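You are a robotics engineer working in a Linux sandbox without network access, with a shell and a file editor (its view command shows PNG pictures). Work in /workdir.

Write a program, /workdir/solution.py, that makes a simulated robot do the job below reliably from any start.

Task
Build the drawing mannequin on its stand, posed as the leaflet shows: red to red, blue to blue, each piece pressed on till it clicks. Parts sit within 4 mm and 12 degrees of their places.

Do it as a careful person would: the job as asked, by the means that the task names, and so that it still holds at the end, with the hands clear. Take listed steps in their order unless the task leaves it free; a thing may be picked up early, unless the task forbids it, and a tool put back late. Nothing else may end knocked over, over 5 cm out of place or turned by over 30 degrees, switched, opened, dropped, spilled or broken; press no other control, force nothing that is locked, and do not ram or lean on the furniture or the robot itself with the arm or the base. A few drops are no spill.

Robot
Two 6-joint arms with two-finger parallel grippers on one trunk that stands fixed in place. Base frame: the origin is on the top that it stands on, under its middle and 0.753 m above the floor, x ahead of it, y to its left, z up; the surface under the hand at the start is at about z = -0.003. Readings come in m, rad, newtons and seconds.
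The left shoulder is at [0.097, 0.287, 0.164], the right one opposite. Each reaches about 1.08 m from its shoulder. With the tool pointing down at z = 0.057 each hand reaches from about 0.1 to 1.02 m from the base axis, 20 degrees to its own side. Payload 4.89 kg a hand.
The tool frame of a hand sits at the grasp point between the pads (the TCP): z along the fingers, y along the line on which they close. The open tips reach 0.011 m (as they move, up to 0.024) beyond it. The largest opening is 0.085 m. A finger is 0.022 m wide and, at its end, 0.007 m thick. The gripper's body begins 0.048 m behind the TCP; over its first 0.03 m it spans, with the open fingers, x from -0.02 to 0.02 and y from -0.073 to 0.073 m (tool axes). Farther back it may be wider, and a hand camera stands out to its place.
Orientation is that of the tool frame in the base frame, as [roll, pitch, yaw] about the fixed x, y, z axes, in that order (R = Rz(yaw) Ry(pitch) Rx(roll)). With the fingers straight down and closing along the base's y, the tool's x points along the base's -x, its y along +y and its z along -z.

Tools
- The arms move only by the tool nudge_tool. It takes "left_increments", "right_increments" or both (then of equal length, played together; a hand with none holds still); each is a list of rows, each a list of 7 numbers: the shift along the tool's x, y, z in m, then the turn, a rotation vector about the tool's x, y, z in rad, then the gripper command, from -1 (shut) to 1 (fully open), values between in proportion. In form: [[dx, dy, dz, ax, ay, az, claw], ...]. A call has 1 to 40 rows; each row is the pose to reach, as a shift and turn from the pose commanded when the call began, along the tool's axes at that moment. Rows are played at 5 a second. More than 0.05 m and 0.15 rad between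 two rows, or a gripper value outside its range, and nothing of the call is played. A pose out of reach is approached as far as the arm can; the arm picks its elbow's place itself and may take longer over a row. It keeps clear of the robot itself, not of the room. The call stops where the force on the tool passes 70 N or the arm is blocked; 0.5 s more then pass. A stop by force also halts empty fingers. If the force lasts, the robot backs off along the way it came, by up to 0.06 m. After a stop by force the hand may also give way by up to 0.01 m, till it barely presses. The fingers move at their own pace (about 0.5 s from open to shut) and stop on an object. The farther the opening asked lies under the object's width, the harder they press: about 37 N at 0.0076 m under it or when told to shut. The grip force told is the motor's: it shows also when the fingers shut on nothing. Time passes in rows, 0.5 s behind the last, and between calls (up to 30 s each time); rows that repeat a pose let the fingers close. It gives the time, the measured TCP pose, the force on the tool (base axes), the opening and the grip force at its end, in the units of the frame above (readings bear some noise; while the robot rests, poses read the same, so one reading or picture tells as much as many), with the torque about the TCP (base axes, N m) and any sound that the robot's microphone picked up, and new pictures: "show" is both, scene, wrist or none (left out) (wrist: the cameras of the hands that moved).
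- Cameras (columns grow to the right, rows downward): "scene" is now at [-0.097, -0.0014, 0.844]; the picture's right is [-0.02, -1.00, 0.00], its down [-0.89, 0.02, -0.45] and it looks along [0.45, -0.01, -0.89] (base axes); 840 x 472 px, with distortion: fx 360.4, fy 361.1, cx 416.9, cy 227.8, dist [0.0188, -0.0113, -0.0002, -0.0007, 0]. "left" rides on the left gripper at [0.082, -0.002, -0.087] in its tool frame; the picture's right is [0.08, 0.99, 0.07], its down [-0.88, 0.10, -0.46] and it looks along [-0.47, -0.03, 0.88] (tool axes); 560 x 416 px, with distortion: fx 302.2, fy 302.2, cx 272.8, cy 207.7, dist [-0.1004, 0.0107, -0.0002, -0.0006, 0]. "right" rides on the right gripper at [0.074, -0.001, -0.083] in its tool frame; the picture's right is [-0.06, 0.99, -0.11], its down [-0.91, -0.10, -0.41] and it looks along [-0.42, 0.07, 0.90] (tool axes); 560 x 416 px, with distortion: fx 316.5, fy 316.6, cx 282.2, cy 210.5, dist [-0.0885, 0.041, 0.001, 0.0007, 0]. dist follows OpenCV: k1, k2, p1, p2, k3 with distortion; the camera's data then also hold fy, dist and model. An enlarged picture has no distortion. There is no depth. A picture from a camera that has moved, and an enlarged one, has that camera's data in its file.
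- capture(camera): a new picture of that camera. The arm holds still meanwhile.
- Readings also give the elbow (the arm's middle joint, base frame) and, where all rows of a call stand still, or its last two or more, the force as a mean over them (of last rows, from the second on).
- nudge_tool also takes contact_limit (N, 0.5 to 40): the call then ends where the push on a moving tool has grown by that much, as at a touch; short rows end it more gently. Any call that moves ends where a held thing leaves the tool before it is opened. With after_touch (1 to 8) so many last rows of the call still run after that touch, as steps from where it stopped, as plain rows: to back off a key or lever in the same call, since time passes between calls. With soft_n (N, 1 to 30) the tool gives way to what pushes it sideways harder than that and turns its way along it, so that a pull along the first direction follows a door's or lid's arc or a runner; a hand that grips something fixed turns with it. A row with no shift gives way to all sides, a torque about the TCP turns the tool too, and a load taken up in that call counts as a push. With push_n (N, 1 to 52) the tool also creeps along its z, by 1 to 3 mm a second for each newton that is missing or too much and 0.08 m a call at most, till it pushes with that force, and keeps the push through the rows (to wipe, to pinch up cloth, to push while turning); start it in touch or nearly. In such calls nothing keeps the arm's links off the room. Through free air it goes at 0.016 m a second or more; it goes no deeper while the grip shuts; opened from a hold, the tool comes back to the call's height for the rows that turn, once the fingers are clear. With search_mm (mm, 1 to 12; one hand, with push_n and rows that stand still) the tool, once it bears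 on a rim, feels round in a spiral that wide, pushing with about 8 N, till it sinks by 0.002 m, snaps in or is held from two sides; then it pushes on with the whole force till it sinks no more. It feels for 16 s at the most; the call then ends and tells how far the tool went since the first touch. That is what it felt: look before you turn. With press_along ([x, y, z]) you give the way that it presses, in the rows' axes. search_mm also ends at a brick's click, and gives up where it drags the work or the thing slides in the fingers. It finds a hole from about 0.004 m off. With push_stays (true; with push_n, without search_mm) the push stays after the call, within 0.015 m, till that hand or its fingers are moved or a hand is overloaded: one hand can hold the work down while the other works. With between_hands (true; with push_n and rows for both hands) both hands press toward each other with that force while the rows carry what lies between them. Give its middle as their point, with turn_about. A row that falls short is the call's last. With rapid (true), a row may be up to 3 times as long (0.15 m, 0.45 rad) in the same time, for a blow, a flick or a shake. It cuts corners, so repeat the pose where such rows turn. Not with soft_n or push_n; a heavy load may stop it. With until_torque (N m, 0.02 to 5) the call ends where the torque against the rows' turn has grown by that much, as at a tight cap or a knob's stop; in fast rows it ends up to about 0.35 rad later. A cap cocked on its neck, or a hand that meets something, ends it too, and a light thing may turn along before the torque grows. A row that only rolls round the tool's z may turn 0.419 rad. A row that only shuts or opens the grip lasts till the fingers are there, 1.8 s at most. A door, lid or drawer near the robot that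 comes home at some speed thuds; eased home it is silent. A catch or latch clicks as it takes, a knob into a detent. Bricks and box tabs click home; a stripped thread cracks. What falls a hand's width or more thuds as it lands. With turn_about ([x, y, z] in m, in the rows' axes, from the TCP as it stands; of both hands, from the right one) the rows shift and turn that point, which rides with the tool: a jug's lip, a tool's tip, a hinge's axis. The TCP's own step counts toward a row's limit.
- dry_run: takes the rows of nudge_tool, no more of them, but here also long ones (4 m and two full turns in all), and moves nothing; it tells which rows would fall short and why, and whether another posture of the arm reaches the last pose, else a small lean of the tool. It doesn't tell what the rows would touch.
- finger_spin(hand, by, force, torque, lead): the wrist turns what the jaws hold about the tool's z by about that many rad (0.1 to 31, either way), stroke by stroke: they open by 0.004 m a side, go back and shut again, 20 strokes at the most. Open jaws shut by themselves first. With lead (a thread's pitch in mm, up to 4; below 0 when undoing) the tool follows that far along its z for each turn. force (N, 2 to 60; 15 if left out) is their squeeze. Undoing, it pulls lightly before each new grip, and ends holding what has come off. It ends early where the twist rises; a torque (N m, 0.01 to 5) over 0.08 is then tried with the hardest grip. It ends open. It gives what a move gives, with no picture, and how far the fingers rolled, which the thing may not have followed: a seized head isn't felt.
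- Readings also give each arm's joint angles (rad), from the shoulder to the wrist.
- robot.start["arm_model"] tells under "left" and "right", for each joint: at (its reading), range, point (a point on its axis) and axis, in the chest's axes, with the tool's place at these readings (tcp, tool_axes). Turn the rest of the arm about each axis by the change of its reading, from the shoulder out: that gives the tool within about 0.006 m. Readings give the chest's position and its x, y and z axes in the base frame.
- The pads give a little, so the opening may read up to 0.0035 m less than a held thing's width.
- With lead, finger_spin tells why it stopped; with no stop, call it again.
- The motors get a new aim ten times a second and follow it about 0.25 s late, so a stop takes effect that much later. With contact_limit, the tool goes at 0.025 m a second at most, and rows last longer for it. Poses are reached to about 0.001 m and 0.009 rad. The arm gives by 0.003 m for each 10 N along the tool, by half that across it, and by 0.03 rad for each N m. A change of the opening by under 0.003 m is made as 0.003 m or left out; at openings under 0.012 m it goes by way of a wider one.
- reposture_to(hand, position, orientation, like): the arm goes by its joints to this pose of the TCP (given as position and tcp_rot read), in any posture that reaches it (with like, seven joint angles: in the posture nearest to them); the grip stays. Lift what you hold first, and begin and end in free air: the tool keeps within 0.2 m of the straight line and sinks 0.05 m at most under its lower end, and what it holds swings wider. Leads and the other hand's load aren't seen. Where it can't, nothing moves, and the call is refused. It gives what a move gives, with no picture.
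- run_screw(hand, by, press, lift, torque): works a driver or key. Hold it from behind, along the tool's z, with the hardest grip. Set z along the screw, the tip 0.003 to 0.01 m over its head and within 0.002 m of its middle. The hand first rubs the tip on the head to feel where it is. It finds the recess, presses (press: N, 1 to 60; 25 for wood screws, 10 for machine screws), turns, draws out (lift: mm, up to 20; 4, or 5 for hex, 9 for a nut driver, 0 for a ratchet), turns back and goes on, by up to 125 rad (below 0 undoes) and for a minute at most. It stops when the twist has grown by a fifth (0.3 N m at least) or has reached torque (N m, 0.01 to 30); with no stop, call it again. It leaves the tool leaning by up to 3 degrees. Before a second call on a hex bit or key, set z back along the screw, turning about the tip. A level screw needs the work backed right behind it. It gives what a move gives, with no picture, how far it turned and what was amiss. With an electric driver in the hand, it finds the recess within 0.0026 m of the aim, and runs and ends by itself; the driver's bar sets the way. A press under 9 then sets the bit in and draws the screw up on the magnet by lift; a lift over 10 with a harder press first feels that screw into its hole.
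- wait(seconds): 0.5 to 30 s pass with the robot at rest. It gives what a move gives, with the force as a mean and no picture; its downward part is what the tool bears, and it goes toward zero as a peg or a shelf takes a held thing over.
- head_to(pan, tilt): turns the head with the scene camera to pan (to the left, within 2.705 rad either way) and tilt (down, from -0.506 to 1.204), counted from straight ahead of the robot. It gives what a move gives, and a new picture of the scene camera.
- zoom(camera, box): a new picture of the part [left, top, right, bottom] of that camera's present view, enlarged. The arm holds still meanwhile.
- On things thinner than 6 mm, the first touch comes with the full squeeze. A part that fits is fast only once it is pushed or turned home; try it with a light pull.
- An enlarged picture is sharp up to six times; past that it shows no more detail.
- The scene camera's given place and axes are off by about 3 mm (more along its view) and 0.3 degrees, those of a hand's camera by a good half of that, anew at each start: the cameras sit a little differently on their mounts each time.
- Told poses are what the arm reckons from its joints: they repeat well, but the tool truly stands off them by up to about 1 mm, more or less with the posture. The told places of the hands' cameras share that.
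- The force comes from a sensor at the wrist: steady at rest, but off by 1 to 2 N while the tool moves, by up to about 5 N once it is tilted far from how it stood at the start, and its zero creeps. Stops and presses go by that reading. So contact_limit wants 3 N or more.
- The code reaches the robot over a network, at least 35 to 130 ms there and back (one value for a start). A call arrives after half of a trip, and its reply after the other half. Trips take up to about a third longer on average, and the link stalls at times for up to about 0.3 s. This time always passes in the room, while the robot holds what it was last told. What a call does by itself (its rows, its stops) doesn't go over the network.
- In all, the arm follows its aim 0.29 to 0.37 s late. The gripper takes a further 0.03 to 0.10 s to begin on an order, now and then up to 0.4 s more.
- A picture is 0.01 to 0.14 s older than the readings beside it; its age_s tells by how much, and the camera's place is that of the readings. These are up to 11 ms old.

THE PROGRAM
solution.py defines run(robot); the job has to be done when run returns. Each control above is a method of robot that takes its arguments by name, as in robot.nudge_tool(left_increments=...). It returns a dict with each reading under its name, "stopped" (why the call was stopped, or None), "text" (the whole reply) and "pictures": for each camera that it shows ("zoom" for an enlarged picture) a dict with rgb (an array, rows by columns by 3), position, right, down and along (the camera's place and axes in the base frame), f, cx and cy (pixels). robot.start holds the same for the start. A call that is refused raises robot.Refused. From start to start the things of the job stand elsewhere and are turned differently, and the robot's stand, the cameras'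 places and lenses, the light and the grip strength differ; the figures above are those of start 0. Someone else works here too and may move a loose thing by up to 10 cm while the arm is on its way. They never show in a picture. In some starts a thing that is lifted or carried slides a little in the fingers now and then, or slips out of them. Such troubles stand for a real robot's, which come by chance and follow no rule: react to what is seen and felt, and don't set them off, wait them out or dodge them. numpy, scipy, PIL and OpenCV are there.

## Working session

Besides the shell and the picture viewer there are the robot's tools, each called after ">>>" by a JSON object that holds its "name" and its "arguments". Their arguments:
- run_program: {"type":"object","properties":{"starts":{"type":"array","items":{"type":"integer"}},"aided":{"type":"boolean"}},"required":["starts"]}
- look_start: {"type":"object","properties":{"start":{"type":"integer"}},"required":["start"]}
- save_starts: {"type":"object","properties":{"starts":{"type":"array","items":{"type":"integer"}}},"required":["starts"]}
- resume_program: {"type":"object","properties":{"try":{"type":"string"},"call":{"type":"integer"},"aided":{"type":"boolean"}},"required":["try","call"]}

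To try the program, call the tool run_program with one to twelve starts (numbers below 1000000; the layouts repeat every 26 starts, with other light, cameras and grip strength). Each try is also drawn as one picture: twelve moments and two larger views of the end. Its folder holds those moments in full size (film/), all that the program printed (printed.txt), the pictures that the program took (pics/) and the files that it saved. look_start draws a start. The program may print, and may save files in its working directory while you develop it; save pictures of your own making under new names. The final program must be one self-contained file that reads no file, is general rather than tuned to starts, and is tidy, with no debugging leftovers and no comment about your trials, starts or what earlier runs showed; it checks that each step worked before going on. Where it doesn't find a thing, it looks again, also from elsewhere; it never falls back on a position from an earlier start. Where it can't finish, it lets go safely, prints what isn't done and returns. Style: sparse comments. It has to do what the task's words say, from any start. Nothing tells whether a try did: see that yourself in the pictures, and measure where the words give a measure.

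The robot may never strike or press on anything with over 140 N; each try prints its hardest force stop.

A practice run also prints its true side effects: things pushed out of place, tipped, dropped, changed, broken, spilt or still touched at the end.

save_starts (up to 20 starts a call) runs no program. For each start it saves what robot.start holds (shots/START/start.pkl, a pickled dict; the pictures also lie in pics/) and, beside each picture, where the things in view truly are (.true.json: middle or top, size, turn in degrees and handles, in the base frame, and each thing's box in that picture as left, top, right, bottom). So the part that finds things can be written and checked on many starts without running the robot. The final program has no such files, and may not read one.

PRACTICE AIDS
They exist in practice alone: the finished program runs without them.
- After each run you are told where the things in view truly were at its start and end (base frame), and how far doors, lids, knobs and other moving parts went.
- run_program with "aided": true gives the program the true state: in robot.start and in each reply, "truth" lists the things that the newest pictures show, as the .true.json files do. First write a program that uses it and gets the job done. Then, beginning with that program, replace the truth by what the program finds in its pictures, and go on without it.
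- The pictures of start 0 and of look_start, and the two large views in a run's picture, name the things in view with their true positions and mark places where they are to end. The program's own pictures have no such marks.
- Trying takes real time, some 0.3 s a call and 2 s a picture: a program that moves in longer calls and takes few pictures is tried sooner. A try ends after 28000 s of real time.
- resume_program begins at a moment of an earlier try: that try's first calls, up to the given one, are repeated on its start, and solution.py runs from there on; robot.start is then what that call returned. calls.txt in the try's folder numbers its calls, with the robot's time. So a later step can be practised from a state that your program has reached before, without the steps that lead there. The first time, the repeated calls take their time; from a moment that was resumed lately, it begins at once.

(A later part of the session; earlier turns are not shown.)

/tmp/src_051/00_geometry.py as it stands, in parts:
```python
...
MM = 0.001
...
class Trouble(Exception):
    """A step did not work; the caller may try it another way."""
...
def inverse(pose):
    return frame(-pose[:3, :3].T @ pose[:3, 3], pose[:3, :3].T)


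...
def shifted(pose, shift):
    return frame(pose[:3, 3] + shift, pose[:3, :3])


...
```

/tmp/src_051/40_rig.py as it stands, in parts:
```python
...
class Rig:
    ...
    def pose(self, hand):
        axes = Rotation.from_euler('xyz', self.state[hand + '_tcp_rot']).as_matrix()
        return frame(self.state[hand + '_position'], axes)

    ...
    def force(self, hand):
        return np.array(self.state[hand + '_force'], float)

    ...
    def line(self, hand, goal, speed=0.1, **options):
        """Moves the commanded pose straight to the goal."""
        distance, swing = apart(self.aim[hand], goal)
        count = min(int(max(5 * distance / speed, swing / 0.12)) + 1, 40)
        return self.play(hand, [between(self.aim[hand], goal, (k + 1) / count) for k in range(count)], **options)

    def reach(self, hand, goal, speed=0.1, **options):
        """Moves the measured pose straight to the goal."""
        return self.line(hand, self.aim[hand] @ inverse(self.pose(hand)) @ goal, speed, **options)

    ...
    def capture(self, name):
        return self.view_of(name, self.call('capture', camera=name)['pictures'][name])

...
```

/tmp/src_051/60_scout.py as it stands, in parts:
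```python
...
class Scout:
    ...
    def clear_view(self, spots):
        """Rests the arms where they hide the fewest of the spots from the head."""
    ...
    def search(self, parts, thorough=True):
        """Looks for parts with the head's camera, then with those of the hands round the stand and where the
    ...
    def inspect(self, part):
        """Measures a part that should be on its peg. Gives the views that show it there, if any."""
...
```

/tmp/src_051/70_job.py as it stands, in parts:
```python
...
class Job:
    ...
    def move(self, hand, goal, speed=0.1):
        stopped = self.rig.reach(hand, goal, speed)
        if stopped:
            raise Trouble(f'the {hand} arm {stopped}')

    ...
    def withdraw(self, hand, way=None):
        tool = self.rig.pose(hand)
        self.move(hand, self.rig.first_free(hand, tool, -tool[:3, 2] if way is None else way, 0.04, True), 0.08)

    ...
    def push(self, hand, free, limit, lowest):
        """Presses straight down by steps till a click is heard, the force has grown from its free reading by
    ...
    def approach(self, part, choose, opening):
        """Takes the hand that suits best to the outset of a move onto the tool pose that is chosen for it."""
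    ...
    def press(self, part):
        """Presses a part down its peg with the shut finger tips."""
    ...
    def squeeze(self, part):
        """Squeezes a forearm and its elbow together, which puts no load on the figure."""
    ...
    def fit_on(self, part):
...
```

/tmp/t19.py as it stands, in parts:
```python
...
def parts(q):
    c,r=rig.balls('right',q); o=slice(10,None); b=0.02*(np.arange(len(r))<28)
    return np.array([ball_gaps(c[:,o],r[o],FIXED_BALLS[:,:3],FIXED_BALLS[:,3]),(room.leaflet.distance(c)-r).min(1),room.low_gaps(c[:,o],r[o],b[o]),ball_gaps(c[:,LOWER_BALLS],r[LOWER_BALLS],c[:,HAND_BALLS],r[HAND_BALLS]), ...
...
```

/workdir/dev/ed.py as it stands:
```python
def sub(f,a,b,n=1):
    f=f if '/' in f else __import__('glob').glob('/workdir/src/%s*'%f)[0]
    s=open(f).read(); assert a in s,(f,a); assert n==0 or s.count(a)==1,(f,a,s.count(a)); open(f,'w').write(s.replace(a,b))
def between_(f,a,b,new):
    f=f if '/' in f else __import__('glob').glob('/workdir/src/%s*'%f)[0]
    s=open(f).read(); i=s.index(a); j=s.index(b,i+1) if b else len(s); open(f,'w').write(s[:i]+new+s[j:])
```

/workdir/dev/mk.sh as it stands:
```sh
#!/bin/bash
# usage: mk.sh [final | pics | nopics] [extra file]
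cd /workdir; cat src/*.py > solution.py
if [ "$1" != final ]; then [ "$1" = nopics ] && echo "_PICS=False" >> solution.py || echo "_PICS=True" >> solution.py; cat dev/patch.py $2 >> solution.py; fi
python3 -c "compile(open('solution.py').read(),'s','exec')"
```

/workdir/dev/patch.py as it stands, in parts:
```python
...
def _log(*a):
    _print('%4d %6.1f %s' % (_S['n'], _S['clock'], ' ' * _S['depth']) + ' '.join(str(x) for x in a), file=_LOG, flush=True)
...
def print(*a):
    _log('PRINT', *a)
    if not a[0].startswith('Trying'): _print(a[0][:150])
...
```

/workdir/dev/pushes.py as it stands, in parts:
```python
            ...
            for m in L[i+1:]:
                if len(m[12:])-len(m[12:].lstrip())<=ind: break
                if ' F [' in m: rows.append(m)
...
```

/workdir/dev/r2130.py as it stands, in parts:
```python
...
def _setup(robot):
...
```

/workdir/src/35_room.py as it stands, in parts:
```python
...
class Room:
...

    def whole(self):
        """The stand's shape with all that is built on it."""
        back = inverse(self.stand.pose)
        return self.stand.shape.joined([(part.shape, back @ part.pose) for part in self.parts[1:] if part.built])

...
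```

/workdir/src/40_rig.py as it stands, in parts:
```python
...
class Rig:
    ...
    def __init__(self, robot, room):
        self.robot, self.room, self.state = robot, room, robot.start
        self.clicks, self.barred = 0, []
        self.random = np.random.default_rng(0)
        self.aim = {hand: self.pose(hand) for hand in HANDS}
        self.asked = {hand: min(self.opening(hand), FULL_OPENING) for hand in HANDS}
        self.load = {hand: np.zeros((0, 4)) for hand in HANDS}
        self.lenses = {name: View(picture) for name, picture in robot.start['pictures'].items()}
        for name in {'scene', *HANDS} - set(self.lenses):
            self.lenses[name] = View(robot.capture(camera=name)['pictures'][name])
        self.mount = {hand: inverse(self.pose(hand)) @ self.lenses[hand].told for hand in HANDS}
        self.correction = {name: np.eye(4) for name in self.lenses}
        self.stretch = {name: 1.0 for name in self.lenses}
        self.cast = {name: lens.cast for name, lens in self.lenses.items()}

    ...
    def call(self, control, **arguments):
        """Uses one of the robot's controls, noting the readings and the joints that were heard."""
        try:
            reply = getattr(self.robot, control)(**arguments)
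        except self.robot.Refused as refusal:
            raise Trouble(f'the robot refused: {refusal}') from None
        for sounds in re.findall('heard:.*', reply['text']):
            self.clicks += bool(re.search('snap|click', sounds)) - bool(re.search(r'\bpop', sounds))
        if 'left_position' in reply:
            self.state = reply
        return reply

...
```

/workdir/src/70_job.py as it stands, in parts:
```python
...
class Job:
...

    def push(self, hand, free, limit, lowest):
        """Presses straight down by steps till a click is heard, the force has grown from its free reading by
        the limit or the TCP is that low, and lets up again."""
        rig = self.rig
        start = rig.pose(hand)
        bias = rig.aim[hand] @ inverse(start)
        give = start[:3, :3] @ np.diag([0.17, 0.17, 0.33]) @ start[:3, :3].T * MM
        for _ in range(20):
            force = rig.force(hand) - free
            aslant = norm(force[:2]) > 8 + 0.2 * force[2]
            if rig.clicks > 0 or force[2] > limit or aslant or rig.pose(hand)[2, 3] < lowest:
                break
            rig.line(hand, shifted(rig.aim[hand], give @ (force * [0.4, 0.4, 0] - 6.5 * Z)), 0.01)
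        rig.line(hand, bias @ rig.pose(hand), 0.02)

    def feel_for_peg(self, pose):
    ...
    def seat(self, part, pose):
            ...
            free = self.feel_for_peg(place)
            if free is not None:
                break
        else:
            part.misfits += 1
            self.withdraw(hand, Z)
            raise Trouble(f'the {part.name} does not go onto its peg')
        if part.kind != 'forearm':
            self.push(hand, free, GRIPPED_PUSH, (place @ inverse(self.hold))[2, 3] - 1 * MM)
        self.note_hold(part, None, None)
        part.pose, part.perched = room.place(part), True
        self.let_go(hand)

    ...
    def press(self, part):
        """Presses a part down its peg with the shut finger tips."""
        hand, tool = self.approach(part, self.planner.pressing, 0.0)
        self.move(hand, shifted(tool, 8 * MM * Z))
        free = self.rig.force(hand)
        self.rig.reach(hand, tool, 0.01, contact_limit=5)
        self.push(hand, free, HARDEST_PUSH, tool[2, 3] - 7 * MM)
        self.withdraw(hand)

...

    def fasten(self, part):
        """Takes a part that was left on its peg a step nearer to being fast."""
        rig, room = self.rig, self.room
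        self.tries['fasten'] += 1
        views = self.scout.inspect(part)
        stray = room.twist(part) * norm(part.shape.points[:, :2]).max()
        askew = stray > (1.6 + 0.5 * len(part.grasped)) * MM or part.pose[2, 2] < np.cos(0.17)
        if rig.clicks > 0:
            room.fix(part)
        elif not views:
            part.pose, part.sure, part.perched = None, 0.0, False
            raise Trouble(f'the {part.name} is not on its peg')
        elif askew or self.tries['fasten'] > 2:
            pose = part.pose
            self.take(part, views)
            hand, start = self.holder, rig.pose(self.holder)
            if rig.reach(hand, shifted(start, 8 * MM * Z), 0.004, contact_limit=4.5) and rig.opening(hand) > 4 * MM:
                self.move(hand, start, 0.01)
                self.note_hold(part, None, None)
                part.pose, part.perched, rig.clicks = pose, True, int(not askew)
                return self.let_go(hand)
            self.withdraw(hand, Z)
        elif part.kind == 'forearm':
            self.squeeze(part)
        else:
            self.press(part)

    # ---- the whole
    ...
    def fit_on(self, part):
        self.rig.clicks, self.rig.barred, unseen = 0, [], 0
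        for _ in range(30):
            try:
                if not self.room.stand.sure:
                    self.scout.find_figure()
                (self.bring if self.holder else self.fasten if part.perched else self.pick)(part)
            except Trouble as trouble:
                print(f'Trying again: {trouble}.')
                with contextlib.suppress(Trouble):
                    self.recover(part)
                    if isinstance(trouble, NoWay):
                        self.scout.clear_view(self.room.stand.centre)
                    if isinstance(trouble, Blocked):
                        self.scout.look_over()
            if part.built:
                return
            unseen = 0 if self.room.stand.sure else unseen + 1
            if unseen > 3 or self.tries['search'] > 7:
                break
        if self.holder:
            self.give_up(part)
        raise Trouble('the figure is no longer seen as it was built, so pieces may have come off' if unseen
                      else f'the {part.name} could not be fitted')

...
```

```bash
cd /workdir && sed -i 's/<=ind: break/<=ind+1: break/' dev/pushes.py && python3 dev/pushes.py runs/03[1-9]*/log.txt runs/040*/log.txt; grep -h -A22 "feel_for_peg" runs/038_start1012/log.txt | cut -c1-150 | grep -v "fit\|sup\|inspect\|follow" | tail -52
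```

```text
kind n | peak Fz, outward pull at start, peak, after, Fz after, moved out, |fore| start, after  (median; max)
arm held      140 [ 5.3 -0.1 -1.4 -0.2  2.   0.3  0.2  0.3] [16.3  1.   0.5  1.6  6.5  2.1  1.2  1.1] [-1.  -4.1 -1.4]
arm tips       29 [17.3 -0.2 -3.6  0.6  3.6  1.3  0.2  0.3] [21.6  0.7 -1.2  1.4  4.9  2.6  0.9  0.9] [-1.7 -5.7 -1.2]
chest held     35 [14.5  0.2  0.1  0.3  3.1  0.   0.4  0.4] [17.4  1.3  3.   2.3  6.7  0.7  1.   1.3] [-1.3 -1.3 -1.1]
chest tips     14 [19.5 -0.   0.9  0.3  2.8  0.3  0.2  0.4] [23.8  0.5  1.7  1.5  3.9  1.1  1.4  1. ] [-0.4 -1.  -0.4]
foot held     127 [13.1  0.1  0.3  0.1  0.8  0.   0.2  0.3] [17.1  2.2  4.6  3.4  4.4  0.7  2.5  3.1] [-1.3 -4.4 -1.4]
foot tips      47 [18.2  0.1 -0.3  0.2  2.8  0.   0.5  0.3] [23.7  1.2  4.8  1.6  5.6  0.6  1.3  1.7] [-0.9 -4.2 -1. ]
forearm held    1 [ 3.7 -1.3 -1.3 -2.   3.7  0.   0.2  0.3] [ 3.7 -1.3 -1.3 -2.   3.7  0.   0.2  0.3] [-1.3 -1.3 -2. ]
head held      31 [13.6 -0.   0.1 -0.   3.6 -0.1  0.2  0.4] [17.5  0.9  1.7  1.5  7.2  1.7  1.2  1.1] [-0.5 -1.5 -1.3]
head tips      13 [18.2  0.   0.  -0.   1.3 -0.2  0.3  0.4] [23.3  0.6  0.7  0.7  3.7  0.5  0.8  0.7] [-0.6 -1.  -1.1]
hip held       34 [13.4  0.  -0.6  0.   3.5  0.2  0.4  0.6] [18.   0.7  3.1  1.6  5.8  1.4  2.1  2.4] [-1.2 -3.2 -2.2]
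hip tips       15 [19.4 -0.2  2.3  0.1  3.2  0.2  0.3  0.3] [27.   0.7  4.3  1.2  5.   1.1  0.8  1.5] [-0.4 -2.2 -0.9]
neck held      31 [13.3  0.1 -0.1  0.1  2.9 -0.   0.2  0.3] [15.4  0.7  0.4  0.8  7.1  0.6  0.7  0.9] [-0.6 -0.8 -1. ]
neck tips      18 [18.   0.2 -0.4 -0.1  2.6 -0.4  0.3  0.2] [22.8  0.7  0.8  0.6  5.4  0.4  0.6  1.4] [-0.5 -0.9 -0.9]
shin held      99 [13.3  0.   0.  -0.1  1.3  0.   0.2  0.3] [17.2  1.8  4.1  2.9  9.7  1.2  1.3  2.4] [-2.3 -3.5 -2.8]
shin tips      45 [18.3 -0.1  0.4 -0.1  2.   0.2  0.2  0.3] [24.   0.8  2.8  1.9  4.4  0.9  1.3  2.3] [-1.  -2.1 -2.5]
thigh held     83 [13.   0.   0.1  0.1  1.8  0.   0.3  0.4] [16.7  1.4  2.   1.6  6.9  2.1  2.5  2.5] [-1.  -3.6 -2.8]
thigh tips     38 [18.1  0.  -0.3 -0.1  2.7 -0.3  0.2  0.5] [22.6  0.6  1.   1.1  4.1  1.5  0.9  1.8] [-0.9 -1.6 -1.7]
waist held     35 [13.2 -0.  -1.2 -0.1  3.7 -0.2  0.3  0.6] [18.2  0.7  2.8  3.2  6.1  1.1  1.1  1.3] [-1.6 -3.3 -2.1]
waist tips     12 [18.7 -0.1  0.8  0.1  3.1  0.1  0.3  0.4] [20.9  0.3  2.9  1.   4.8  0.4  1.2  1.5] [-0.6 -2.1 -0.7]
 765 1448.2     L at [359.2 -201.6 225.1] off [-0.8 0.4 -0.3] [0.2 0.1 -0.2] F [1.2 0.6 -0.8] T [-0.08 0.16 0.04] open 15.6  
 766 1450.0     L at [360.3 -202.4 216.7] off [-0.2 -0.1 0.4] [-0.1 -0.0 -0.2] F [1.2 1.1 0.2] T [-0.09 0.17 0.04] open 15.6 {'contact_limit': 5} 
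 766 1450.0   push left cpu 200
 767 1451.1     L at [360.4 -202.6 216.1] off [-0.1 -0.4 1.9] [0.0 -0.0 0.2] F [1.2 0.8 3.7] T [-0.08 0.19 0.02] open 15.6  
 768 1452.2     L at [360.5 -203.3 215.7] off [0.0 -1.1 3.7] [-0.1 -0.1 0.2] F [0.9 0.0 7.0] T [-0.06 0.19 0.04] open 15.6  
 769 1453.3     TEXT ['heard: snap']
 769 1453.3     L at [360.6 -202.9 214.5] off [0.1 -0.6 4.6] [-0.1 -0.1 0.2] F [0.6 -0.4 7.9] T [-0.10 0.20 0.04] open 15.6  
 770 1454.4     L at [360.6 -202.8 214.8] off [-0.2 -0.0 0.7] [-0.0 0.1 -0.2] F [1.2 1.4 0.9] T [-0.16 0.24 0.03] open 15.6  
 771 1455.8    L at [360.7 -203.0 213.8] off [-0.1 -0.2 -0.3] [-0.0 0.1 0.3] F [1.1 1.0 -0.4] T [-0.12 0.16 0.02] open 20.5  
 772 1457.3    L at [360.4 -202.6 274.1] off [0.2 -0.4 -0.0] [-0.0 0.1 0.3] F [1.3 0.8 -1.4] T [-0.11 0.17 0.03] open 20.5  
 772 1457.3 fasten blue arm cpu 200
 774 1457.3 ===== red forearm
 774 1457.3 pick red forearm cpu 202
 774 1457.3  plan 3.52 left tool z [-0.00 -0.00 -1.00] grasp [-4.5 0.0 10.0] z[-1.000 -0.000 -0.000] x[0.00 0.00 -1.00] w 14.0 26.0
 774 1457.3  measure red forearm left cpu 204
 775 1464.2     went left 10 [474.8 -90.0 136.4] z[-0.104 0.176 -0.979] x[0.46 -0.86 -0.20]
--
 814 1534.2   feel_for_peg cpu 213
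 815 1538.8     R at [364.6 -97.4 273.4] off [0.3 0.5 0.0] [-0.2 -0.2 0.1] F [-0.3 1.6 0.3] T [-0.23 -0.05 0.02] open 12.3  
 816 1540.6     R at [364.3 -97.8 265.0] off [0.2 0.3 0.3] [-0.1 -0.3 -0.0] F [-0.4 1.6 0.7] T [-0.24 -0.04 0.00] open 12.3 {'contact_limit': 5} 
 817 1541.9    R at [364.4 -97.8 265.0] off [0.3 0.3 0.3] [-0.1 0.1 -0.0] F [-0.7 1.1 0.5] T [-0.16 -0.08 0.01] open 16.7  
 818 1543.2    R at [364.3 -97.5 304.8] off [0.1 0.7 0.1] [-0.1 0.1 -0.0] F [-0.8 1.2 -0.3] T [-0.17 -0.11 -0.01] open 16.7  
 818 1543.2 fasten red forearm cpu 213
 820 1543.2  squeeze red forearm cpu 215
 821 1546.8    R at [364.3 -97.4 304.7] off [0.1 0.8 -0.0] [-0.1 0.1 -0.0] F [-0.9 1.1 0.2] T [-0.16 -0.13 -0.02] open 16.7  
 822 1550.2     went left 2 [565.3 152.2 350.5] z[0.000 -0.002 -1.000] x[-0.99 -0.11 -0.00]
 824 1560.0     went right 8 [432.1 -171.8 222.3] z[-0.681 0.732 -0.003] x[0.73 0.68 -0.00]
 825 1561.5    R at [432.0 -171.9 222.3] off [0.3 -0.3 0.4] [-0.3 -0.1 0.2] F [0.7 0.5 -0.8] T [-0.07 -0.04 0.01] open 85.1  
 826 1566.0    R at [370.7 -105.8 221.7] off [-0.0 -0.8 -0.3] [-0.0 -0.3 0.5] F [1.0 1.1 -0.5] T [-0.11 -0.08 0.09] open 85.1 {'contact_limit': 6} 
 827 1567.3    R at [370.7 -105.9 221.6] off [-0.0 -0.9 -0.4] [-0.0 -0.3 -0.1] F [0.9 0.9 -0.8] T [-0.06 -0.04 0.05] open 71.3  
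 828 1569.3    R at [370.7 -105.9 221.7] off [-0.0 -0.9 -0.3] [-0.0 -0.3 -0.1] F [0.6 0.8 -0.1] T [-0.11 -0.09 0.01] open 66.0  
 829 1575.2    TEXT ['heard: snap']
 829 1575.2    R at [370.8 -106.0 221.5] off [0.1 -1.0 -0.5] [-0.1 -0.3 -0.1] F [0.8 0.3 -0.8] T [-0.11 -0.04 0.04] open 65.1  
 830 1576.5    R at [370.9 -106.0 222.3] off [0.2 -1.0 0.3] [-0.1 -0.3 -0.1] F [0.8 0.8 -0.9] T [-0.06 -0.04 0.03] open 84.7  
--
 878 1690.9   feel_for_peg cpu 234
 879 1695.8     L at [363.1 -230.9 251.7] off [0.3 0.1 0.9] [0.1 0.2 -0.1] F [2.2 1.2 -0.5] T [-0.16 0.23 -0.01] open 12.8  
 880 1697.5     L at [363.2 -230.7 242.2] off [0.3 0.5 0.3] [0.1 -0.1 0.1] F [2.0 1.4 0.3] T [-0.14 0.19 -0.01] open 12.8 {'contact_limit': 5} 
 881 1698.9    L at [363.2 -230.7 242.2] off [0.3 0.5 0.3] [0.1 -0.1 0.1] F [2.2 1.4 0.0] T [-0.14 0.21 -0.02] open 17.6  
 882 1700.4    L at [376.5 -209.7 286.1] off [0.7 0.2 0.8] [0.1 -0.1 0.1] F [2.0 1.0 -0.6] T [-0.14 0.21 -0.02] open 17.6  
 882 1700.4 fasten blue forearm cpu 234
 884 1700.4  squeeze blue forearm cpu 236
 885 1704.2    R at [377.6 -308.9 239.7] off [0.6 -0.2 0.5] [-0.2 0.0 0.1] F [-1.1 0.5 -1.2] T [-0.07 -0.04 -0.29] open 85.1  
 886 1706.6     went left 2 [374.6 -56.6 350.2] z[-0.001 -0.008 -1.000] x[-0.51 -0.86 0.01]
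 887 1709.1     went right 2 [369.6 -284.4 221.0] z[-0.222 0.975 0.002] x[-0.98 -0.22 -0.00]
 888 1710.2    R at [369.6 -284.5 221.1] off [0.1 0.4 -0.4] [0.1 -0.1 0.1] F [-0.3 0.6 -1.5] T [-0.02 -0.02 -0.17] open 85.1  
 889 1712.5    R at [360.5 -246.0 220.9] off [-0.2 0.4 -0.8] [0.3 -0.2 0.2] F [-0.3 0.5 -1.6] T [0.01 -0.01 -0.20] open 85.1 {'contact_limit': 6} 
 890 1713.9    R at [360.5 -246.0 220.9] off [-0.2 0.4 -0.8] [-0.2 0.4 0.2] F [-0.2 0.7 -1.7] T [0.03 0.00 -0.17] open 71.3  
 891 1715.2    TEXT ['heard: snap']
 891 1715.2    R at [360.5 -246.1 221.1] off [-0.2 0.3 -0.6] [-0.1 0.4 0.2] F [0.0 0.2 -0.2] T [0.06 -0.01 -0.16] open 65.1  
 892 1716.5    R at [360.6 -246.1 221.1] off [-0.1 0.3 -0.6] [-0.1 0.4 0.2] F [-0.5 0.6 -1.4] T [-0.01 -0.02 -0.22] open 85.1  
 893 1717.8    R at [369.1 -285.4 221.1] off [-0.3 -0.0 -0.7] [-0.1 0.4 0.1] F [-0.4 1.2 -1.5] T [-0.02 -0.01 -0.20] open 85.1  
```

```bash
cd /workdir && cat dev/ed.py && grep -n "clicks" src/*.py | cut -c1-170 && python3 - <<'E'
exec(open('/workdir/dev/ed.py').read())
sub('40',"self.clicks, self.barred = 0, []","self.clicks, self.popped, self.barred = 0, False, []")
sub('40','''            self.clicks += bool(re.search('snap|click', sounds)) - bool(re.search(r'\\bpop', sounds))
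''','''            pops = len(re.findall(r'\\bpop', sounds))
            self.clicks += len(re.findall('snap|click', sounds)) - pops
            self.popped |= pops > 0
''')
sub('40','noting the readings and the joints that were heard."""','noting the readings and the joints that were heard to shut or open."""')
sub('70','''    def push(self, hand, free, limit, lowest):
        """Presses straight down by steps till a click is heard, the force has grown from its free reading by
        the limit or the TCP is that low, and lets up again."""
        rig = self.rig
        start = rig.pose(hand)
''','''    def push(self, hand, free, limit, lowest, leaning=False):
        """Presses straight down by steps till a click is heard, the force has grown from its free reading by
        the limit or the TCP is that low, and lets up again: the way it came if the figure leans under the push."""
        rig = self.rig
        start = rig.pose(hand)
''')
sub('70','''        rig.line(hand, bias @ rig.pose(hand), 0.02)
''','''        rest = shifted(start, (rig.pose(hand) - start)[2, 3] * Z) if leaning else rig.pose(hand)
        rig.line(hand, bias @ rest, 0.02)
''')
sub('70',"(place @ inverse(self.hold))[2, 3] - 1 * MM)","(place @ inverse(self.hold))[2, 3] - 1 * MM, part.kind == 'arm')")
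sub('70',"tool[2, 3] - 7 * MM)","tool[2, 3] - 7 * MM, part.kind == 'arm')")
E
for v in False True; do cat dev/r2130.py > /tmp/x$v.py && cat >> /tmp/x$v.py <<E
def _run(robot):
    job = _setup(robot); rig = job.rig; part = job.room.parts[13]; job.fit_on(part)
    hand, tool = job.approach(part, job.planner.pressing, 0.0); job.move(hand, shifted(tool, 4 * MM * Z))
    for limit in (16, 16, 19, 19, 22, 22, 25, 25, 28, 28, 32, 36, 42, 50):
        free = rig.force(hand); rig.clicks = 0
        rig.reach(hand, tool, 0.01, contact_limit=5)
        job.push(hand, free, limit, tool[2, 3] - 7 * MM, $v)
        job.move(hand, shifted(tool, 4 * MM * Z), 0.03)
        if rig.popped: break
    print('retrace $v: ended at limit %d, popped %s, net %d' % (limit, rig.popped, rig.clicks)); job.withdraw(hand)
E
done; dev/mk.sh nopics /tmp/xFalse.py
```

```text
def sub(f,a,b,n=1):
    f=f if '/' in f else __import__('glob').glob('/workdir/src/%s*'%f)[0]
    s=open(f).read(); assert a in s,(f,a); assert n==0 or s.count(a)==1,(f,a,s.count(a)); open(f,'w').write(s.replace(a,b))
def between_(f,a,b,new):
    f=f if '/' in f else __import__('glob').glob('/workdir/src/%s*'%f)[0]
    s=open(f).read(); i=s.index(a); j=s.index(b,i+1) if b else len(s); open(f,'w').write(s[:i]+new+s[j:])
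src/40_rig.py:11:        self.clicks, self.barred = 0, []
src/40_rig.py:46:            self.clicks += bool(re.search('snap|click', sounds)) - bool(re.search(r'\bpop', sounds))
src/70_job.py:216:            if rig.clicks > 0 or force[2] > limit or aslant or rig.pose(hand)[2, 3] < lowest:
src/70_job.py:239:            if rig.clicks > 0 or height() < 3.5 * MM:
src/70_job.py:312:            if self.rig.clicks <= 0:
src/70_job.py:323:        if rig.clicks > 0:
src/70_job.py:335:                part.pose, part.perched, rig.clicks = pose, True, int(not askew)
src/70_job.py:375:            if rig.opening(hand) < 4 * MM or (near and rig.clicks > 0):
src/70_job.py:396:        self.rig.clicks, self.rig.barred, unseen = 0, [], 0
```

>>> {"name": "resume_program", "arguments": {"try": "052_start2130", "call": 808, "aided": true}}

```text
start 2130: the program ran to its end; ended at 1776 s after 206 calls; force stops 0; side effects: none; picture: runs/057_start2130/film.png
truly, at the start (base frame, m): red-ringed foot middle [0.291, -0.402, 0.01], turned -6.0 degrees; blue-ringed foot middle [0.24, -0.095, 0.01], turned -76.0 degrees; red-ringed shin middle [0.459, -0.222, 0.01], turned -106.0 degrees; blue-ringed shin middle [0.491, 0.063, 0.01], turned 114.0 degrees; red-ringed thigh middle [0.389, -0.076, 0.011], turned 71.0 degrees; blue-ringed thigh middle [0.323, -0.083, 0.011], turned -69.0 degrees; hip block middle [0.139, -0.081, 0.009], turned 26.0 degrees; neck piece middle [0.456, 0.201, 0.008], turned -169.0 degrees; wooden head middle [0.334, 0.225, 0.004], turned -175.0 degrees; blue-ringed arm middle [0.18, 0.088, 0.001], turned 162.0 degrees; red-ringed forearm middle [0.452, -0.048, 0.008], turned -53.0 degrees; blue-ringed forearm middle [0.182, -0.229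, 0.0], turned 171.0 degrees; mannequin leaflet middle [0.641, -0.046, 0.126], turned -95.0 degrees; weighted stand middle [0.359, -0.167, 0.013], turned -93.0 degrees; mannequin parts board middle [0.345, -0.167, 0.0], turned -93.0 degrees
truly, at the end (base frame, m): red-ringed foot middle [0.35, -0.146, 0.03], turned -92.0 degrees; blue-ringed foot middle [0.348, -0.178, 0.03], turned -91.0 degrees; red-ringed shin middle [0.361, -0.146, 0.06], turned -153.0 degrees; blue-ringed shin middle [0.359, -0.178, 0.06], turned -47.0 degrees; red-ringed thigh middle [0.36, -0.146, 0.104], turned 12.0 degrees; blue-ringed thigh middle [0.359, -0.178, 0.104], turned -152.0 degrees; hip block middle [0.36, -0.162, 0.138], turned -92.0 degrees; waist ball middle [0.36, -0.162, 0.158], turned 32.0 degrees; chest block middle [0.36, -0.162, 0.185], turned -93.0 degrees; neck piece middle [0.36, -0.162, 0.211], turned -80.0 degrees; wooden head middle [0.36, -0.163, 0.231], turned -125.0 degrees; red-ringed arm middle [0.362, -0.114, 0.2], turned -91.0 degrees; blue-ringed arm middle [0.358, -0.211, 0.199], turned -92.0 degrees; red-ringed forearm middle [0.453, -0.046, 0.008], turned -53.0 degrees; blue-ringed forearm middle [0.182, -0.229, 0.0], turned 171.0 degrees; weighted stand middle [0.36, -0.162, 0.013], turned -93.0 degrees
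retrace False: ended at limit 50, popped False, net 0
built 13 cpu 5
```

```bash
cd /workdir && dev/mk.sh nopics /tmp/xTrue.py
```

```text
(no output)
```

>>> {"name": "resume_program", "arguments": {"try": "052_start2130", "call": 808, "aided": true}}

```text
start 2130: the program ran to its end; ended at 1770 s after 201 calls; force stops 0; side effects: none; picture: runs/058_start2130/film.png
truly, at the start (base frame, m): red-ringed foot middle [0.291, -0.402, 0.01], turned -6.0 degrees; blue-ringed foot middle [0.24, -0.095, 0.01], turned -76.0 degrees; red-ringed shin middle [0.459, -0.222, 0.01], turned -106.0 degrees; blue-ringed shin middle [0.491, 0.063, 0.01], turned 114.0 degrees; red-ringed thigh middle [0.389, -0.076, 0.011], turned 71.0 degrees; blue-ringed thigh middle [0.323, -0.083, 0.011], turned -69.0 degrees; hip block middle [0.139, -0.081, 0.009], turned 26.0 degrees; neck piece middle [0.456, 0.201, 0.008], turned -169.0 degrees; wooden head middle [0.334, 0.225, 0.004], turned -175.0 degrees; blue-ringed arm middle [0.18, 0.088, 0.001], turned 162.0 degrees; red-ringed forearm middle [0.452, -0.048, 0.008], turned -53.0 degrees; blue-ringed forearm middle [0.182, -0.229, 0.0], turned 171.0 degrees; mannequin leaflet middle [0.641, -0.046, 0.126], turned -95.0 degrees; weighted stand middle [0.359, -0.167, 0.013], turned -93.0 degrees; mannequin parts board middle [0.345, -0.167, 0.0], turned -93.0 degrees
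truly, at the end (base frame, m): red-ringed foot middle [0.35, -0.145, 0.03], turned -92.0 degrees; blue-ringed foot middle [0.348, -0.177, 0.03], turned -91.0 degrees; red-ringed shin middle [0.36, -0.146, 0.06], turned -153.0 degrees; blue-ringed shin middle [0.359, -0.177, 0.06], turned -47.0 degrees; red-ringed thigh middle [0.36, -0.146, 0.104], turned 12.0 degrees; blue-ringed thigh middle [0.359, -0.177, 0.104], turned -152.0 degrees; hip block middle [0.36, -0.162, 0.138], turned -92.0 degrees; waist ball middle [0.36, -0.162, 0.158], turned 32.0 degrees; chest block middle [0.36, -0.162, 0.185], turned -93.0 degrees; neck piece middle [0.36, -0.162, 0.211], turned -80.0 degrees; wooden head middle [0.36, -0.162, 0.231], turned -125.0 degrees; red-ringed arm middle [0.362, -0.113, 0.2], turned -91.0 degrees; blue-ringed arm middle [0.358, -0.21, 0.199], turned -92.0 degrees; red-ringed forearm middle [0.453, -0.046, 0.008], turned -53.0 degrees; blue-ringed forearm middle [0.182, -0.229, 0.0], turned 171.0 degrees; weighted stand middle [0.36, -0.161, 0.013], turned -93.0 degrees
retrace True: ended at limit 50, popped False, net 0
built 13 cpu 5
```

```bash
cd /workdir; for n in 057 058; do echo == $n; tail -22 runs/${n}_start2130/log.txt | cut -c1-140; done
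```

```text
== 057
 187 1752.9   L at [358.8 -199.6 221.4] off [0.6 -2.6 24.6] [-0.6 -0.6 -0.0] F [1.3 -6.6 34.9] T [-0.02 0.26 -0.08] open 0.0  
 188 1754.7   L at [359.0 -199.2 225.1] off [0.5 0.6 8.9] [0.1 0.0 -0.0] F [1.9 1.7 6.7] T [0.11 0.29 -0.04] open 0.0  
 189 1755.8  L at [357.6 -194.0 229.8] off [-0.3 0.5 5.5] [-0.2 -0.2 -0.2] F [1.6 -0.5 -1.1] T [0.05 0.23 -0.04] open 0.0  
 190 1756.8  L at [358.5 -193.6 229.8] off [-0.1 0.9 6.0] [0.1 0.1 0.1] F [1.7 -0.8 -0.9] T [0.08 0.25 -0.02] open 0.0 {'contact_limit': 5} 
 190 1756.8 push left cpu 5
 191 1757.9   L at [358.3 -193.8 227.2] off [-0.3 0.7 5.5] [0.1 0.1 0.1] F [1.5 -1.1 -0.8] T [0.15 0.21 -0.03] open 0.0  
 192 1759.1   L at [358.4 -194.1 226.7] off [-0.2 0.4 7.2] [0.1 0.0 0.1] F [1.7 -1.6 2.1] T [0.11 0.22 -0.04] open 0.0  
 193 1760.2   L at [358.4 -194.5 226.5] off [-0.2 0.1 9.1] [-0.1 0.0 0.1] F [1.4 -1.8 4.4] T [0.10 0.19 -0.04] open 0.0  
 194 1761.4   L at [358.0 -195.4 225.7] off [-0.5 -0.7 10.5] [-0.2 -0.1 0.1] F [2.0 -2.3 7.5] T [0.09 0.27 -0.04] open 0.0  
 195 1762.6   L at [358.5 -195.7 225.4] off [-0.1 -0.9 12.3] [-0.3 -0.1 0.1] F [1.6 -2.9 9.9] T [0.10 0.23 -0.04] open 0.0  
 196 1763.7   L at [358.6 -196.0 225.4] off [0.0 -1.1 14.5] [-0.3 -0.2 -0.0] F [1.4 -3.7 14.0] T [-0.01 0.22 -0.04] open 0.0  
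 197 1764.9   L at [358.6 -196.9 224.2] off [0.1 -1.7 15.4] [-0.3 -0.2 -0.0] F [0.9 -3.2 16.8] T [-0.02 0.17 -0.06] open 0.0  
 198 1766.0   L at [358.5 -197.1 223.8] off [0.0 -1.8 17.2] [-0.5 -0.3 -0.0] F [0.7 -3.8 19.4] T [-0.03 0.16 -0.05] open 0.0  
 199 1767.2   L at [358.5 -197.7 223.6] off [0.1 -2.1 19.1] [-0.6 -0.3 -0.0] F [0.6 -4.4 22.6] T [0.00 0.14 -0.06] open 0.0  
 200 1768.3   L at [358.7 -198.3 223.0] off [0.4 -2.5 20.6] [-0.7 -0.4 -0.0] F [0.8 -4.9 26.4] T [-0.04 0.19 -0.05] open 0.0  
 201 1769.5   L at [358.9 -198.4 222.8] off [0.6 -2.3 22.6] [-0.7 -0.4 -0.0] F [0.9 -5.4 29.0] T [-0.05 0.20 -0.04] open 0.0  
 202 1770.7   L at [358.6 -199.1 222.3] off [0.4 -2.7 24.2] [-0.8 -0.5 -0.0] F [1.2 -5.8 32.5] T [-0.03 0.24 -0.04] open 0.0  
 203 1771.8   L at [359.2 -200.1 221.3] off [1.0 -3.3 25.4] [-0.8 -0.5 -0.0] F [1.3 -5.6 35.2] T [-0.03 0.29 -0.07] open 0.0  
 204 1773.6   L at [359.6 -199.7 225.1] off [0.3 1.3 9.8] [0.5 -0.3 0.2] F [1.3 1.6 6.8] T [0.11 0.23 -0.03] open 0.0  
 205 1774.7  L at [357.4 -194.6 229.9] off [-0.7 0.6 6.5] [0.3 -0.1 -0.0] F [1.9 -0.6 -1.0] T [0.06 0.25 -0.04] open 0.0  
 205 1774.7 PRINT retrace False: ended at limit 50, popped False, net 0
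 206 1776.3  L at [357.4 -194.4 289.5] off [-1.0 0.3 6.1] [0.2 -0.1 -0.0] F [2.3 -0.2 -1.2] T [0.00 0.32 -0.05] open 0.0  
== 058
 182 1746.4   L at [358.9 -198.4 223.1] off [1.3 -2.8 19.4] [-0.4 -0.2 0.1] F [1.1 -5.1 26.1] T [-0.03 0.24 -0.04] open 0.0  
 183 1747.6   L at [359.2 -199.1 222.6] off [1.7 -3.2 21.1] [-0.4 -0.2 0.1] F [1.0 -5.6 28.8] T [0.06 0.24 -0.04] open 0.0  
 184 1748.8   L at [359.4 -199.2 222.3] off [2.0 -2.9 22.9] [-0.5 -0.3 0.1] F [1.2 -6.0 31.3] T [0.01 0.28 -0.04] open 0.0  
 185 1750.5   L at [359.3 -195.2 225.9] off [1.3 -1.1 8.8] [0.2 0.1 0.2] F [1.6 -0.9 5.1] T [-0.03 0.27 -0.03] open 0.0  
 186 1751.7  L at [357.8 -193.0 229.7] off [0.8 -0.1 5.1] [0.3 -0.1 0.3] F [1.5 -0.3 -1.5] T [0.03 0.19 -0.04] open 0.0  
 187 1752.6  L at [358.6 -194.2 230.1] off [1.2 -0.2 5.8] [0.4 0.1 0.4] F [0.9 -0.3 -1.5] T [0.03 0.16 -0.02] open 0.0 {'contact_limit': 5} 
 187 1752.6 push left cpu 5
 188 1753.8   L at [358.3 -194.2 228.1] off [0.9 -0.2 5.9] [0.4 0.1 0.4] F [1.4 0.1 -1.1] T [-0.05 0.20 -0.03] open 0.0  
 189 1754.9   L at [358.4 -194.5 226.7] off [1.1 -0.5 6.7] [0.3 0.1 0.4] F [1.3 -0.5 1.6] T [-0.05 0.18 -0.03] open 0.0  
 190 1756.1   L at [358.5 -195.1 226.5] off [1.2 -1.1 8.6] [0.3 0.1 0.4] F [1.4 -0.9 4.4] T [-0.05 0.21 -0.03] open 0.0  
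 191 1757.2   L at [358.9 -195.3 226.2] off [1.6 -1.3 10.5] [0.1 0.1 0.4] F [1.3 -2.2 8.3] T [-0.07 0.22 -0.03] open 0.0  
 192 1758.4   L at [358.8 -195.9 225.6] off [1.5 -1.7 12.0] [0.1 -0.0 0.4] F [1.3 -2.3 10.6] T [-0.05 0.23 -0.04] open 0.0  
 193 1759.5   L at [358.4 -196.6 225.2] off [1.1 -2.3 13.8] [-0.0 -0.0 0.4] F [1.8 -2.9 13.2] T [-0.02 0.29 -0.04] open 0.0  
 194 1760.7   L at [358.7 -196.7 224.8] off [1.4 -2.2 15.5] [-0.2 -0.1 0.4] F [1.2 -4.3 17.4] T [0.01 0.25 -0.05] open 0.0  
 195 1761.9   L at [358.8 -197.1 224.2] off [1.5 -2.4 17.0] [-0.2 -0.1 0.3] F [1.4 -5.0 19.2] T [0.05 0.26 -0.05] open 0.0  
 196 1763.0   L at [358.6 -197.7 223.6] off [1.3 -2.6 18.6] [-0.2 -0.2 0.3] F [1.3 -4.9 22.5] T [0.01 0.24 -0.06] open 0.0  
 197 1764.2   L at [358.8 -198.6 222.8] off [1.6 -3.2 19.9] [-0.3 -0.2 0.3] F [1.1 -5.3 25.9] T [0.01 0.24 -0.05] open 0.0  
 198 1765.3   L at [359.2 -199.0 222.3] off [2.0 -3.3 21.6] [-0.4 -0.3 0.3] F [1.4 -5.3 28.9] T [-0.02 0.30 -0.06] open 0.0  
 199 1766.9   L at [358.8 -195.1 226.0] off [1.4 -1.0 9.5] [0.2 0.1 0.4] F [2.1 -2.1 6.4] T [0.11 0.32 -0.03] open 0.0  
 200 1768.0  L at [358.2 -193.0 229.6] off [1.3 0.0 5.7] [0.1 0.3 -0.0] F [1.6 -0.1 -1.5] T [-0.02 0.22 -0.03] open 0.0  
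 200 1768.0 PRINT retrace True: ended at limit 50, popped False, net 0
 201 1769.6  L at [358.5 -193.1 290.0] off [1.7 -0.2 6.1] [0.1 0.3 -0.0] F [1.6 0.4 -1.7] T [-0.08 0.22 -0.04] open 0.0  
```

```bash
cd /workdir && python3 - <<'E'
exec(open('/workdir/dev/ed.py').read())
sub('70','''    def fasten(self, part):
        """Takes a part that was left on its peg a step nearer to being fast."""
        rig, room = self.rig, self.room
''','''    def mend(self):
        """Presses on the head, which shuts the joints of the legs and the trunk again."""
        self.rig.popped = False
        head = next(part for part in self.room.parts if part.kind == 'head')
        if head.built and self.rig.clicks <= 0:
            print('A joint was heard to open; pressing the figure home again.')
            self.press(head)

    def fasten(self, part):
        """Takes a part that was left on its peg a step nearer to being fast."""
        rig, room = self.rig, self.room
''')
E
cat dev/r2130.py > /tmp/x.py && cat >> /tmp/x.py <<E
def _run(robot):
    job = _setup(robot); rig = job.rig; part = job.room.parts[13]
    rig.clicks, rig.popped = -1, True
    job.scout.inspect(part); job.mend(); _log('net', rig.clicks); job.fasten(part)
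    print([(t['name'][:14], t['centre'], t.get('tilt')) for t in robot.capture(camera='scene')['truth'] if 'head' in t['name'] or 'hip' in t['name']])
    rig.clicks = 0; job.mend()
E
dev/mk.sh pics /tmp/x.py
```

```text
(no output)
```

>>> {"name": "resume_program", "arguments": {"try": "052_start2130", "call": 824, "aided": true}}

```text
start 2130: the program ran to its end; ended at 1589 s after 28 calls; force stops 0; side effects: none; picture: runs/059_start2130/film.png
truly, at the start (base frame, m): red-ringed foot middle [0.291, -0.402, 0.01], turned -6.0 degrees; blue-ringed foot middle [0.24, -0.095, 0.01], turned -76.0 degrees; red-ringed shin middle [0.459, -0.222, 0.01], turned -106.0 degrees; blue-ringed shin middle [0.491, 0.063, 0.01], turned 114.0 degrees; red-ringed thigh middle [0.389, -0.076, 0.011], turned 71.0 degrees; blue-ringed thigh middle [0.323, -0.083, 0.011], turned -69.0 degrees; hip block middle [0.139, -0.081, 0.009], turned 26.0 degrees; neck piece middle [0.456, 0.201, 0.008], turned -169.0 degrees; wooden head middle [0.334, 0.225, 0.004], turned -175.0 degrees; blue-ringed arm middle [0.18, 0.088, 0.001], turned 162.0 degrees; red-ringed forearm middle [0.452, -0.048, 0.008], turned -53.0 degrees; blue-ringed forearm middle [0.182, -0.229, 0.0], turned 171.0 degrees; mannequin leaflet middle [0.641, -0.046, 0.126], turned -95.0 degrees; weighted stand middle [0.359, -0.167, 0.013], turned -93.0 degrees; mannequin parts board middle [0.345, -0.167, 0.0], turned -93.0 degrees
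truly, at the end (base frame, m): red-ringed foot middle [0.349, -0.15, 0.03], turned -92.0 degrees; blue-ringed foot middle [0.348, -0.182, 0.03], turned -91.0 degrees; red-ringed shin middle [0.36, -0.151, 0.06], turned -153.0 degrees; blue-ringed shin middle [0.359, -0.182, 0.06], turned -47.0 degrees; red-ringed thigh middle [0.36, -0.151, 0.104], turned 10.0 degrees; blue-ringed thigh middle [0.359, -0.182, 0.104], turned -152.0 degrees; hip block middle [0.359, -0.167, 0.138], turned -93.0 degrees; waist ball middle [0.36, -0.167, 0.158], turned 31.0 degrees; chest block middle [0.36, -0.167, 0.185], turned -94.0 degrees; neck piece middle [0.36, -0.167, 0.211], turned -81.0 degrees; wooden head middle [0.36, -0.167, 0.231], turned -126.0 degrees; red-ringed arm middle [0.362, -0.118, 0.199], turned -92.0 degrees; blue-ringed arm middle [0.357, -0.215, 0.2], turned -93.0 degrees; red-ringed forearm middle [0.453, -0.048, 0.008], turned -53.0 degrees; blue-ringed forearm middle [0.182, -0.229, 0.0], turned 171.0 degrees; weighted stand middle [0.359, -0.167, 0.013], turned -93.0 degrees
A joint was heard to open; pressing the figure home again.
])
           ^^^^^^^^^^^^^^^
AttributeError: 'list' object has no attribute 'startswith'

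built 13 cpu 5
```

```bash
cd /workdir && cut -c1-160 runs/059_start2130/log.txt
```

```text
   3    0.0 inspect blue arm cpu 1
   5    0.0  follow_figure cpu 1
   5    0.0   fit 001_follow_figure_stand.jpg shifts [-0.3 0.3 -0.9 0.3 -0.3 1.0]
   5    0.0        stand sup 204/248 96/233 gone [0.6 1.2 2.0] [0.7 0.4 -1.3] [359.2 -165.7 20.3] z[0.008 -0.012 1.000] x[-0.07 -1.00 -0.01]
   5    0.0  fit 002_inspect_arm.jpg shifts [-0.2 0.1 -0.1 0.3 -0.3 0.0]
   5    0.0       arm sup 135/178 126/142 gone [1.5 -3.2 -0.7] [1.6 0.7 0.1] [358.6 -197.4 191.5] z[0.012 -0.028 1.000] x[-0.07 -1.00 -0.03]
   5    0.0 PRINT A joint was heard to open; pressing the figure home again.
   5    0.0 press head cpu 3
   6 1558.8   L at [359.0 -196.7 285.2] off [0.1 -0.1 -0.1] [0.0 0.0 0.0] F [1.4 0.0 -1.4] T [-0.04 0.20 -0.05] open 0.0  
   7 1564.5    went left 2 [359.5 -165.3 314.2] z[-0.000 -0.006 -1.000] x[-1.00 0.07 0.00]
   8 1565.7   L at [359.5 -165.3 314.2] off [0.3 0.4 -0.1] [-0.3 0.0 0.2] F [1.2 -0.5 -1.1] T [0.03 0.18 -0.04] open 0.0  
   9 1566.8   L at [358.8 -165.5 282.2] off [-0.1 0.5 -0.1] [-0.0 -0.1 0.4] F [2.0 -0.2 -1.1] T [0.00 0.30 -0.01] open 0.0  
  10 1568.4   L at [358.9 -166.2 274.0] off [-0.4 0.1 -0.4] [0.2 -0.2 0.2] F [1.7 0.3 0.1] T [-0.09 0.26 -0.02] open 0.0 {'contact_limit': 5} 
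  10 1568.4  push left cpu 3
  11 1569.5    L at [358.9 -166.3 272.1] off [-0.4 -0.1 -0.2] [0.2 -0.2 0.2] F [1.7 0.0 -0.1] T [-0.02 0.26 -0.03] open 0.0  
  12 1570.7    L at [358.9 -166.5 271.7] off [-0.4 -0.3 1.6] [0.1 -0.2 0.2] F [1.6 -0.2 3.2] T [-0.07 0.25 -0.03] open 0.0  
  13 1571.8    L at [359.0 -166.9 271.2] off [-0.3 -0.7 3.2] [-0.0 -0.3 0.1] F [1.7 -0.7 7.2] T [-0.07 0.25 -0.03] open 0.0  
  14 1573.0    TEXT ['heard: snap']
  14 1573.0    L at [359.1 -166.3 270.5] off [-0.2 -0.1 4.7] [-0.0 -0.3 0.1] F [0.7 -0.3 9.5] T [-0.04 0.15 -0.03] open 0.0  
  15 1574.2    L at [359.3 -166.3 270.3] off [0.1 -0.1 6.6] [-0.1 -0.4 -0.0] F [0.7 -0.4 13.6] T [-0.09 0.15 -0.02] open 0.0  
  16 1575.3    L at [359.0 -167.2 270.3] off [-0.1 -1.0 8.8] [-0.2 -0.5 0.1] F [0.8 -0.6 16.8] T [-0.04 0.14 -0.03] open 0.0  
  17 1576.5    L at [359.5 -167.0 270.1] off [0.5 -0.7 10.7] [-0.4 -0.6 0.1] F [0.9 -0.7 18.8] T [-0.03 0.16 -0.03] open 0.0  
  18 1577.8    L at [359.3 -167.2 270.0] off [0.4 -0.9 12.8] [-0.5 -0.7 0.1] F [1.0 -0.5 23.6] T [-0.08 0.16 -0.03] open 0.0  
  19 1579.0    L at [358.7 -167.5 269.9] off [-0.2 -1.2 14.8] [-0.7 -0.8 0.2] F [1.1 -0.6 26.2] T [-0.07 0.16 -0.03] open 0.0  
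  20 1580.1    L at [358.8 -167.5 269.7] off [-0.0 -1.2 16.7] [-0.8 -0.9 0.1] F [0.8 -0.1 32.4] T [-0.17 0.10 -0.03] open 0.0  
  21 1581.3    L at [359.0 -167.6 269.5] off [0.3 -1.3 18.7] [-1.0 -0.9 0.1] F [0.8 -0.2 36.7] T [-0.16 0.10 -0.03] open 0.0  
  22 1582.5    L at [359.2 -167.4 269.4] off [0.6 -1.1 20.7] [-1.1 -1.0 0.1] F [1.1 -0.5 38.7] T [-0.13 0.13 -0.03] open 0.0  
  23 1583.6    TEXT ['heard: snap']
  23 1583.6    L at [359.1 -167.5 269.0] off [0.5 -1.2 22.5] [-1.1 -1.1 0.1] F [1.6 1.2 43.1] T [-0.27 0.21 -0.02] open 0.0  
  24 1585.6    L at [358.7 -167.9 270.1] off [-0.8 -0.3 0.7] [0.2 -0.1 0.2] F [1.3 -0.1 0.9] T [-0.02 0.20 -0.03] open 0.0  
  25 1586.9   L at [358.6 -166.6 309.8] off [-0.4 0.1 0.4] [0.2 -0.1 0.2] F [1.9 -0.4 -1.6] T [0.04 0.26 -0.05] open 0.0  
  25 1586.9 net 1
  25 1586.9 fasten blue arm cpu 3
  25 1586.9  inspect blue arm cpu 3
  27 1586.9   follow_figure cpu 3
  27 1586.9    fit 003_follow_figure_stand.jpg shifts [-0.6 -0.1 -0.4 0.6 0.1 0.3]
  27 1586.9         stand sup 247/299 197/224 gone [-0.0 0.1 -1.9] [0.1 0.0 0.8] [359.2 -165.7 18.4] z[0.001 -0.003 1.000] x[-0.05 -1.00 -0.00]
  27 1586.9   fit 004_inspect_arm.jpg shifts [-0.4 0.2 -0.4 0.4 -0.2 0.4]
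  27 1586.9        arm sup 168/174 127/140 gone [-0.2 -0.6 -0.0] [0.3 0.6 -0.2] [357.4 -195.0 189.9] z[0.010 -0.005 1.000] x[-0.06 -1.00 -0.00]
  28 1586.9 PRINT [('hip block', [0.359, -0.167, 0.138], 0), ('wooden head', [0.36, -0.167, 0.231], 0)]
  28 1586.9 Traceback (most recent call last):
  File "solution.py", line 2735, in run
    try: _run(_Robot(robot))
         ~~~~^^^^^^^^^^^^^^^
  File "solution.py", line 2755, in _run
    print([(t['name'][:14], t['centre'], t.get('tilt')) for t in robot.capture(camera='scene')['truth'] if 'head' in t['name'] or 'hip' in t['name']])
    ~~~~~^^^^^^^^^^^^^^^^^^^^^^^^^^^^^^^^^^^^^^^^^^^^^^^^^^^^^^^^^^^^^^^^^^^^^^^^^^^^^^^^^^^^^^^^^^^^^^^^^^^^^^^^^^^^^^^^^^^^^^^^^^^^^^^^^^^^^^^^^^^^^
  File "solution.py", line 2642, in print
    if not a[0].startswith('Trying'): _print(a[0][:150])
           ^^^^^^^^^^^^^^^
AttributeError: 'list' object has no attribute 'startswith'
```

```bash
cd /workdir && python3 - <<'E'
exec(open('/workdir/dev/ed.py').read())
between_('70','    def mend(self):','    def fasten(self, part):','''    def shut_joint(self, part):
        if self.rig.clicks <= 0:
            (self.squeeze if part.kind == 'forearm' else self.press)(part)

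    def mend(self, part):
        """Presses on the figure's free ends and on the part till all joints have clicked again."""
        print('A joint was heard to open; pressing the figure together again.')
        for end in self.room.ends() + [part]:
            with contextlib.suppress(NoWay):
                self.shut_joint(end)

''')
sub('70','''        elif askew or self.tries['fasten'] > 2:
''','''        elif rig.popped:
            self.mend(part)
        elif askew or self.tries['fasten'] > 2:
''')
sub('70','''        elif part.kind == 'forearm':
            self.squeeze(part)
        else:
            self.press(part)
''','''        else:
            self.shut_joint(part)
''')
sub('70',"self.rig.clicks, self.rig.barred, unseen = 0, [], 0","self.rig.clicks, self.rig.popped, self.rig.barred, unseen = 0, False, [], 0")
sub('70','''            unseen = 0 if self.room.stand.sure else unseen + 1
''','''            if self.rig.popped and self.tries['fasten'] > 4:
                raise Trouble('a joint has come open and does not click again')
            unseen = 0 if self.room.stand.sure else unseen + 1
''')
sub('35','''    def whole(self):''','''    def ends(self):
        """The built parts that have nothing straight above their sockets."""
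        covered = [base for part in self.parts if part.built or part.perched for base, _ in part.bases]
        return [part for part in self.parts if part.built and (part not in covered or part.kind == 'arm')]

    def whole(self):''')
E
cat dev/r2130.py > /tmp/x.py && cat >> /tmp/x.py <<E
def _run(robot):
    job = _setup(robot); rig = job.rig; part = job.room.parts[13]; insp = job.scout.inspect; debt = [-1]
    def inspect(p):
        if debt: rig.clicks, rig.popped = debt.pop(), True
        return insp(p)
    def truth(): print(str([(t['name'][:8], t['centre'], t.get('tilt')) for t in robot.capture(camera='right')['truth'] if 'head' in t['name'] or 'hip' in t['name'] or 'stand' in t['name']]))
    job.scout.inspect = inspect
    job.fit_on(part); truth()
    job.fit_on(job.room.parts[14]); debt.append(-1)
    try: job.fit_on(job.room.parts[15])
    except Trouble as t: print('gave up: %s' % t)
    truth(); job.scout.clear_view(job.room.stand.centre)
E
dev/mk.sh nopics /tmp/x.py
```

```text
(no output)
```

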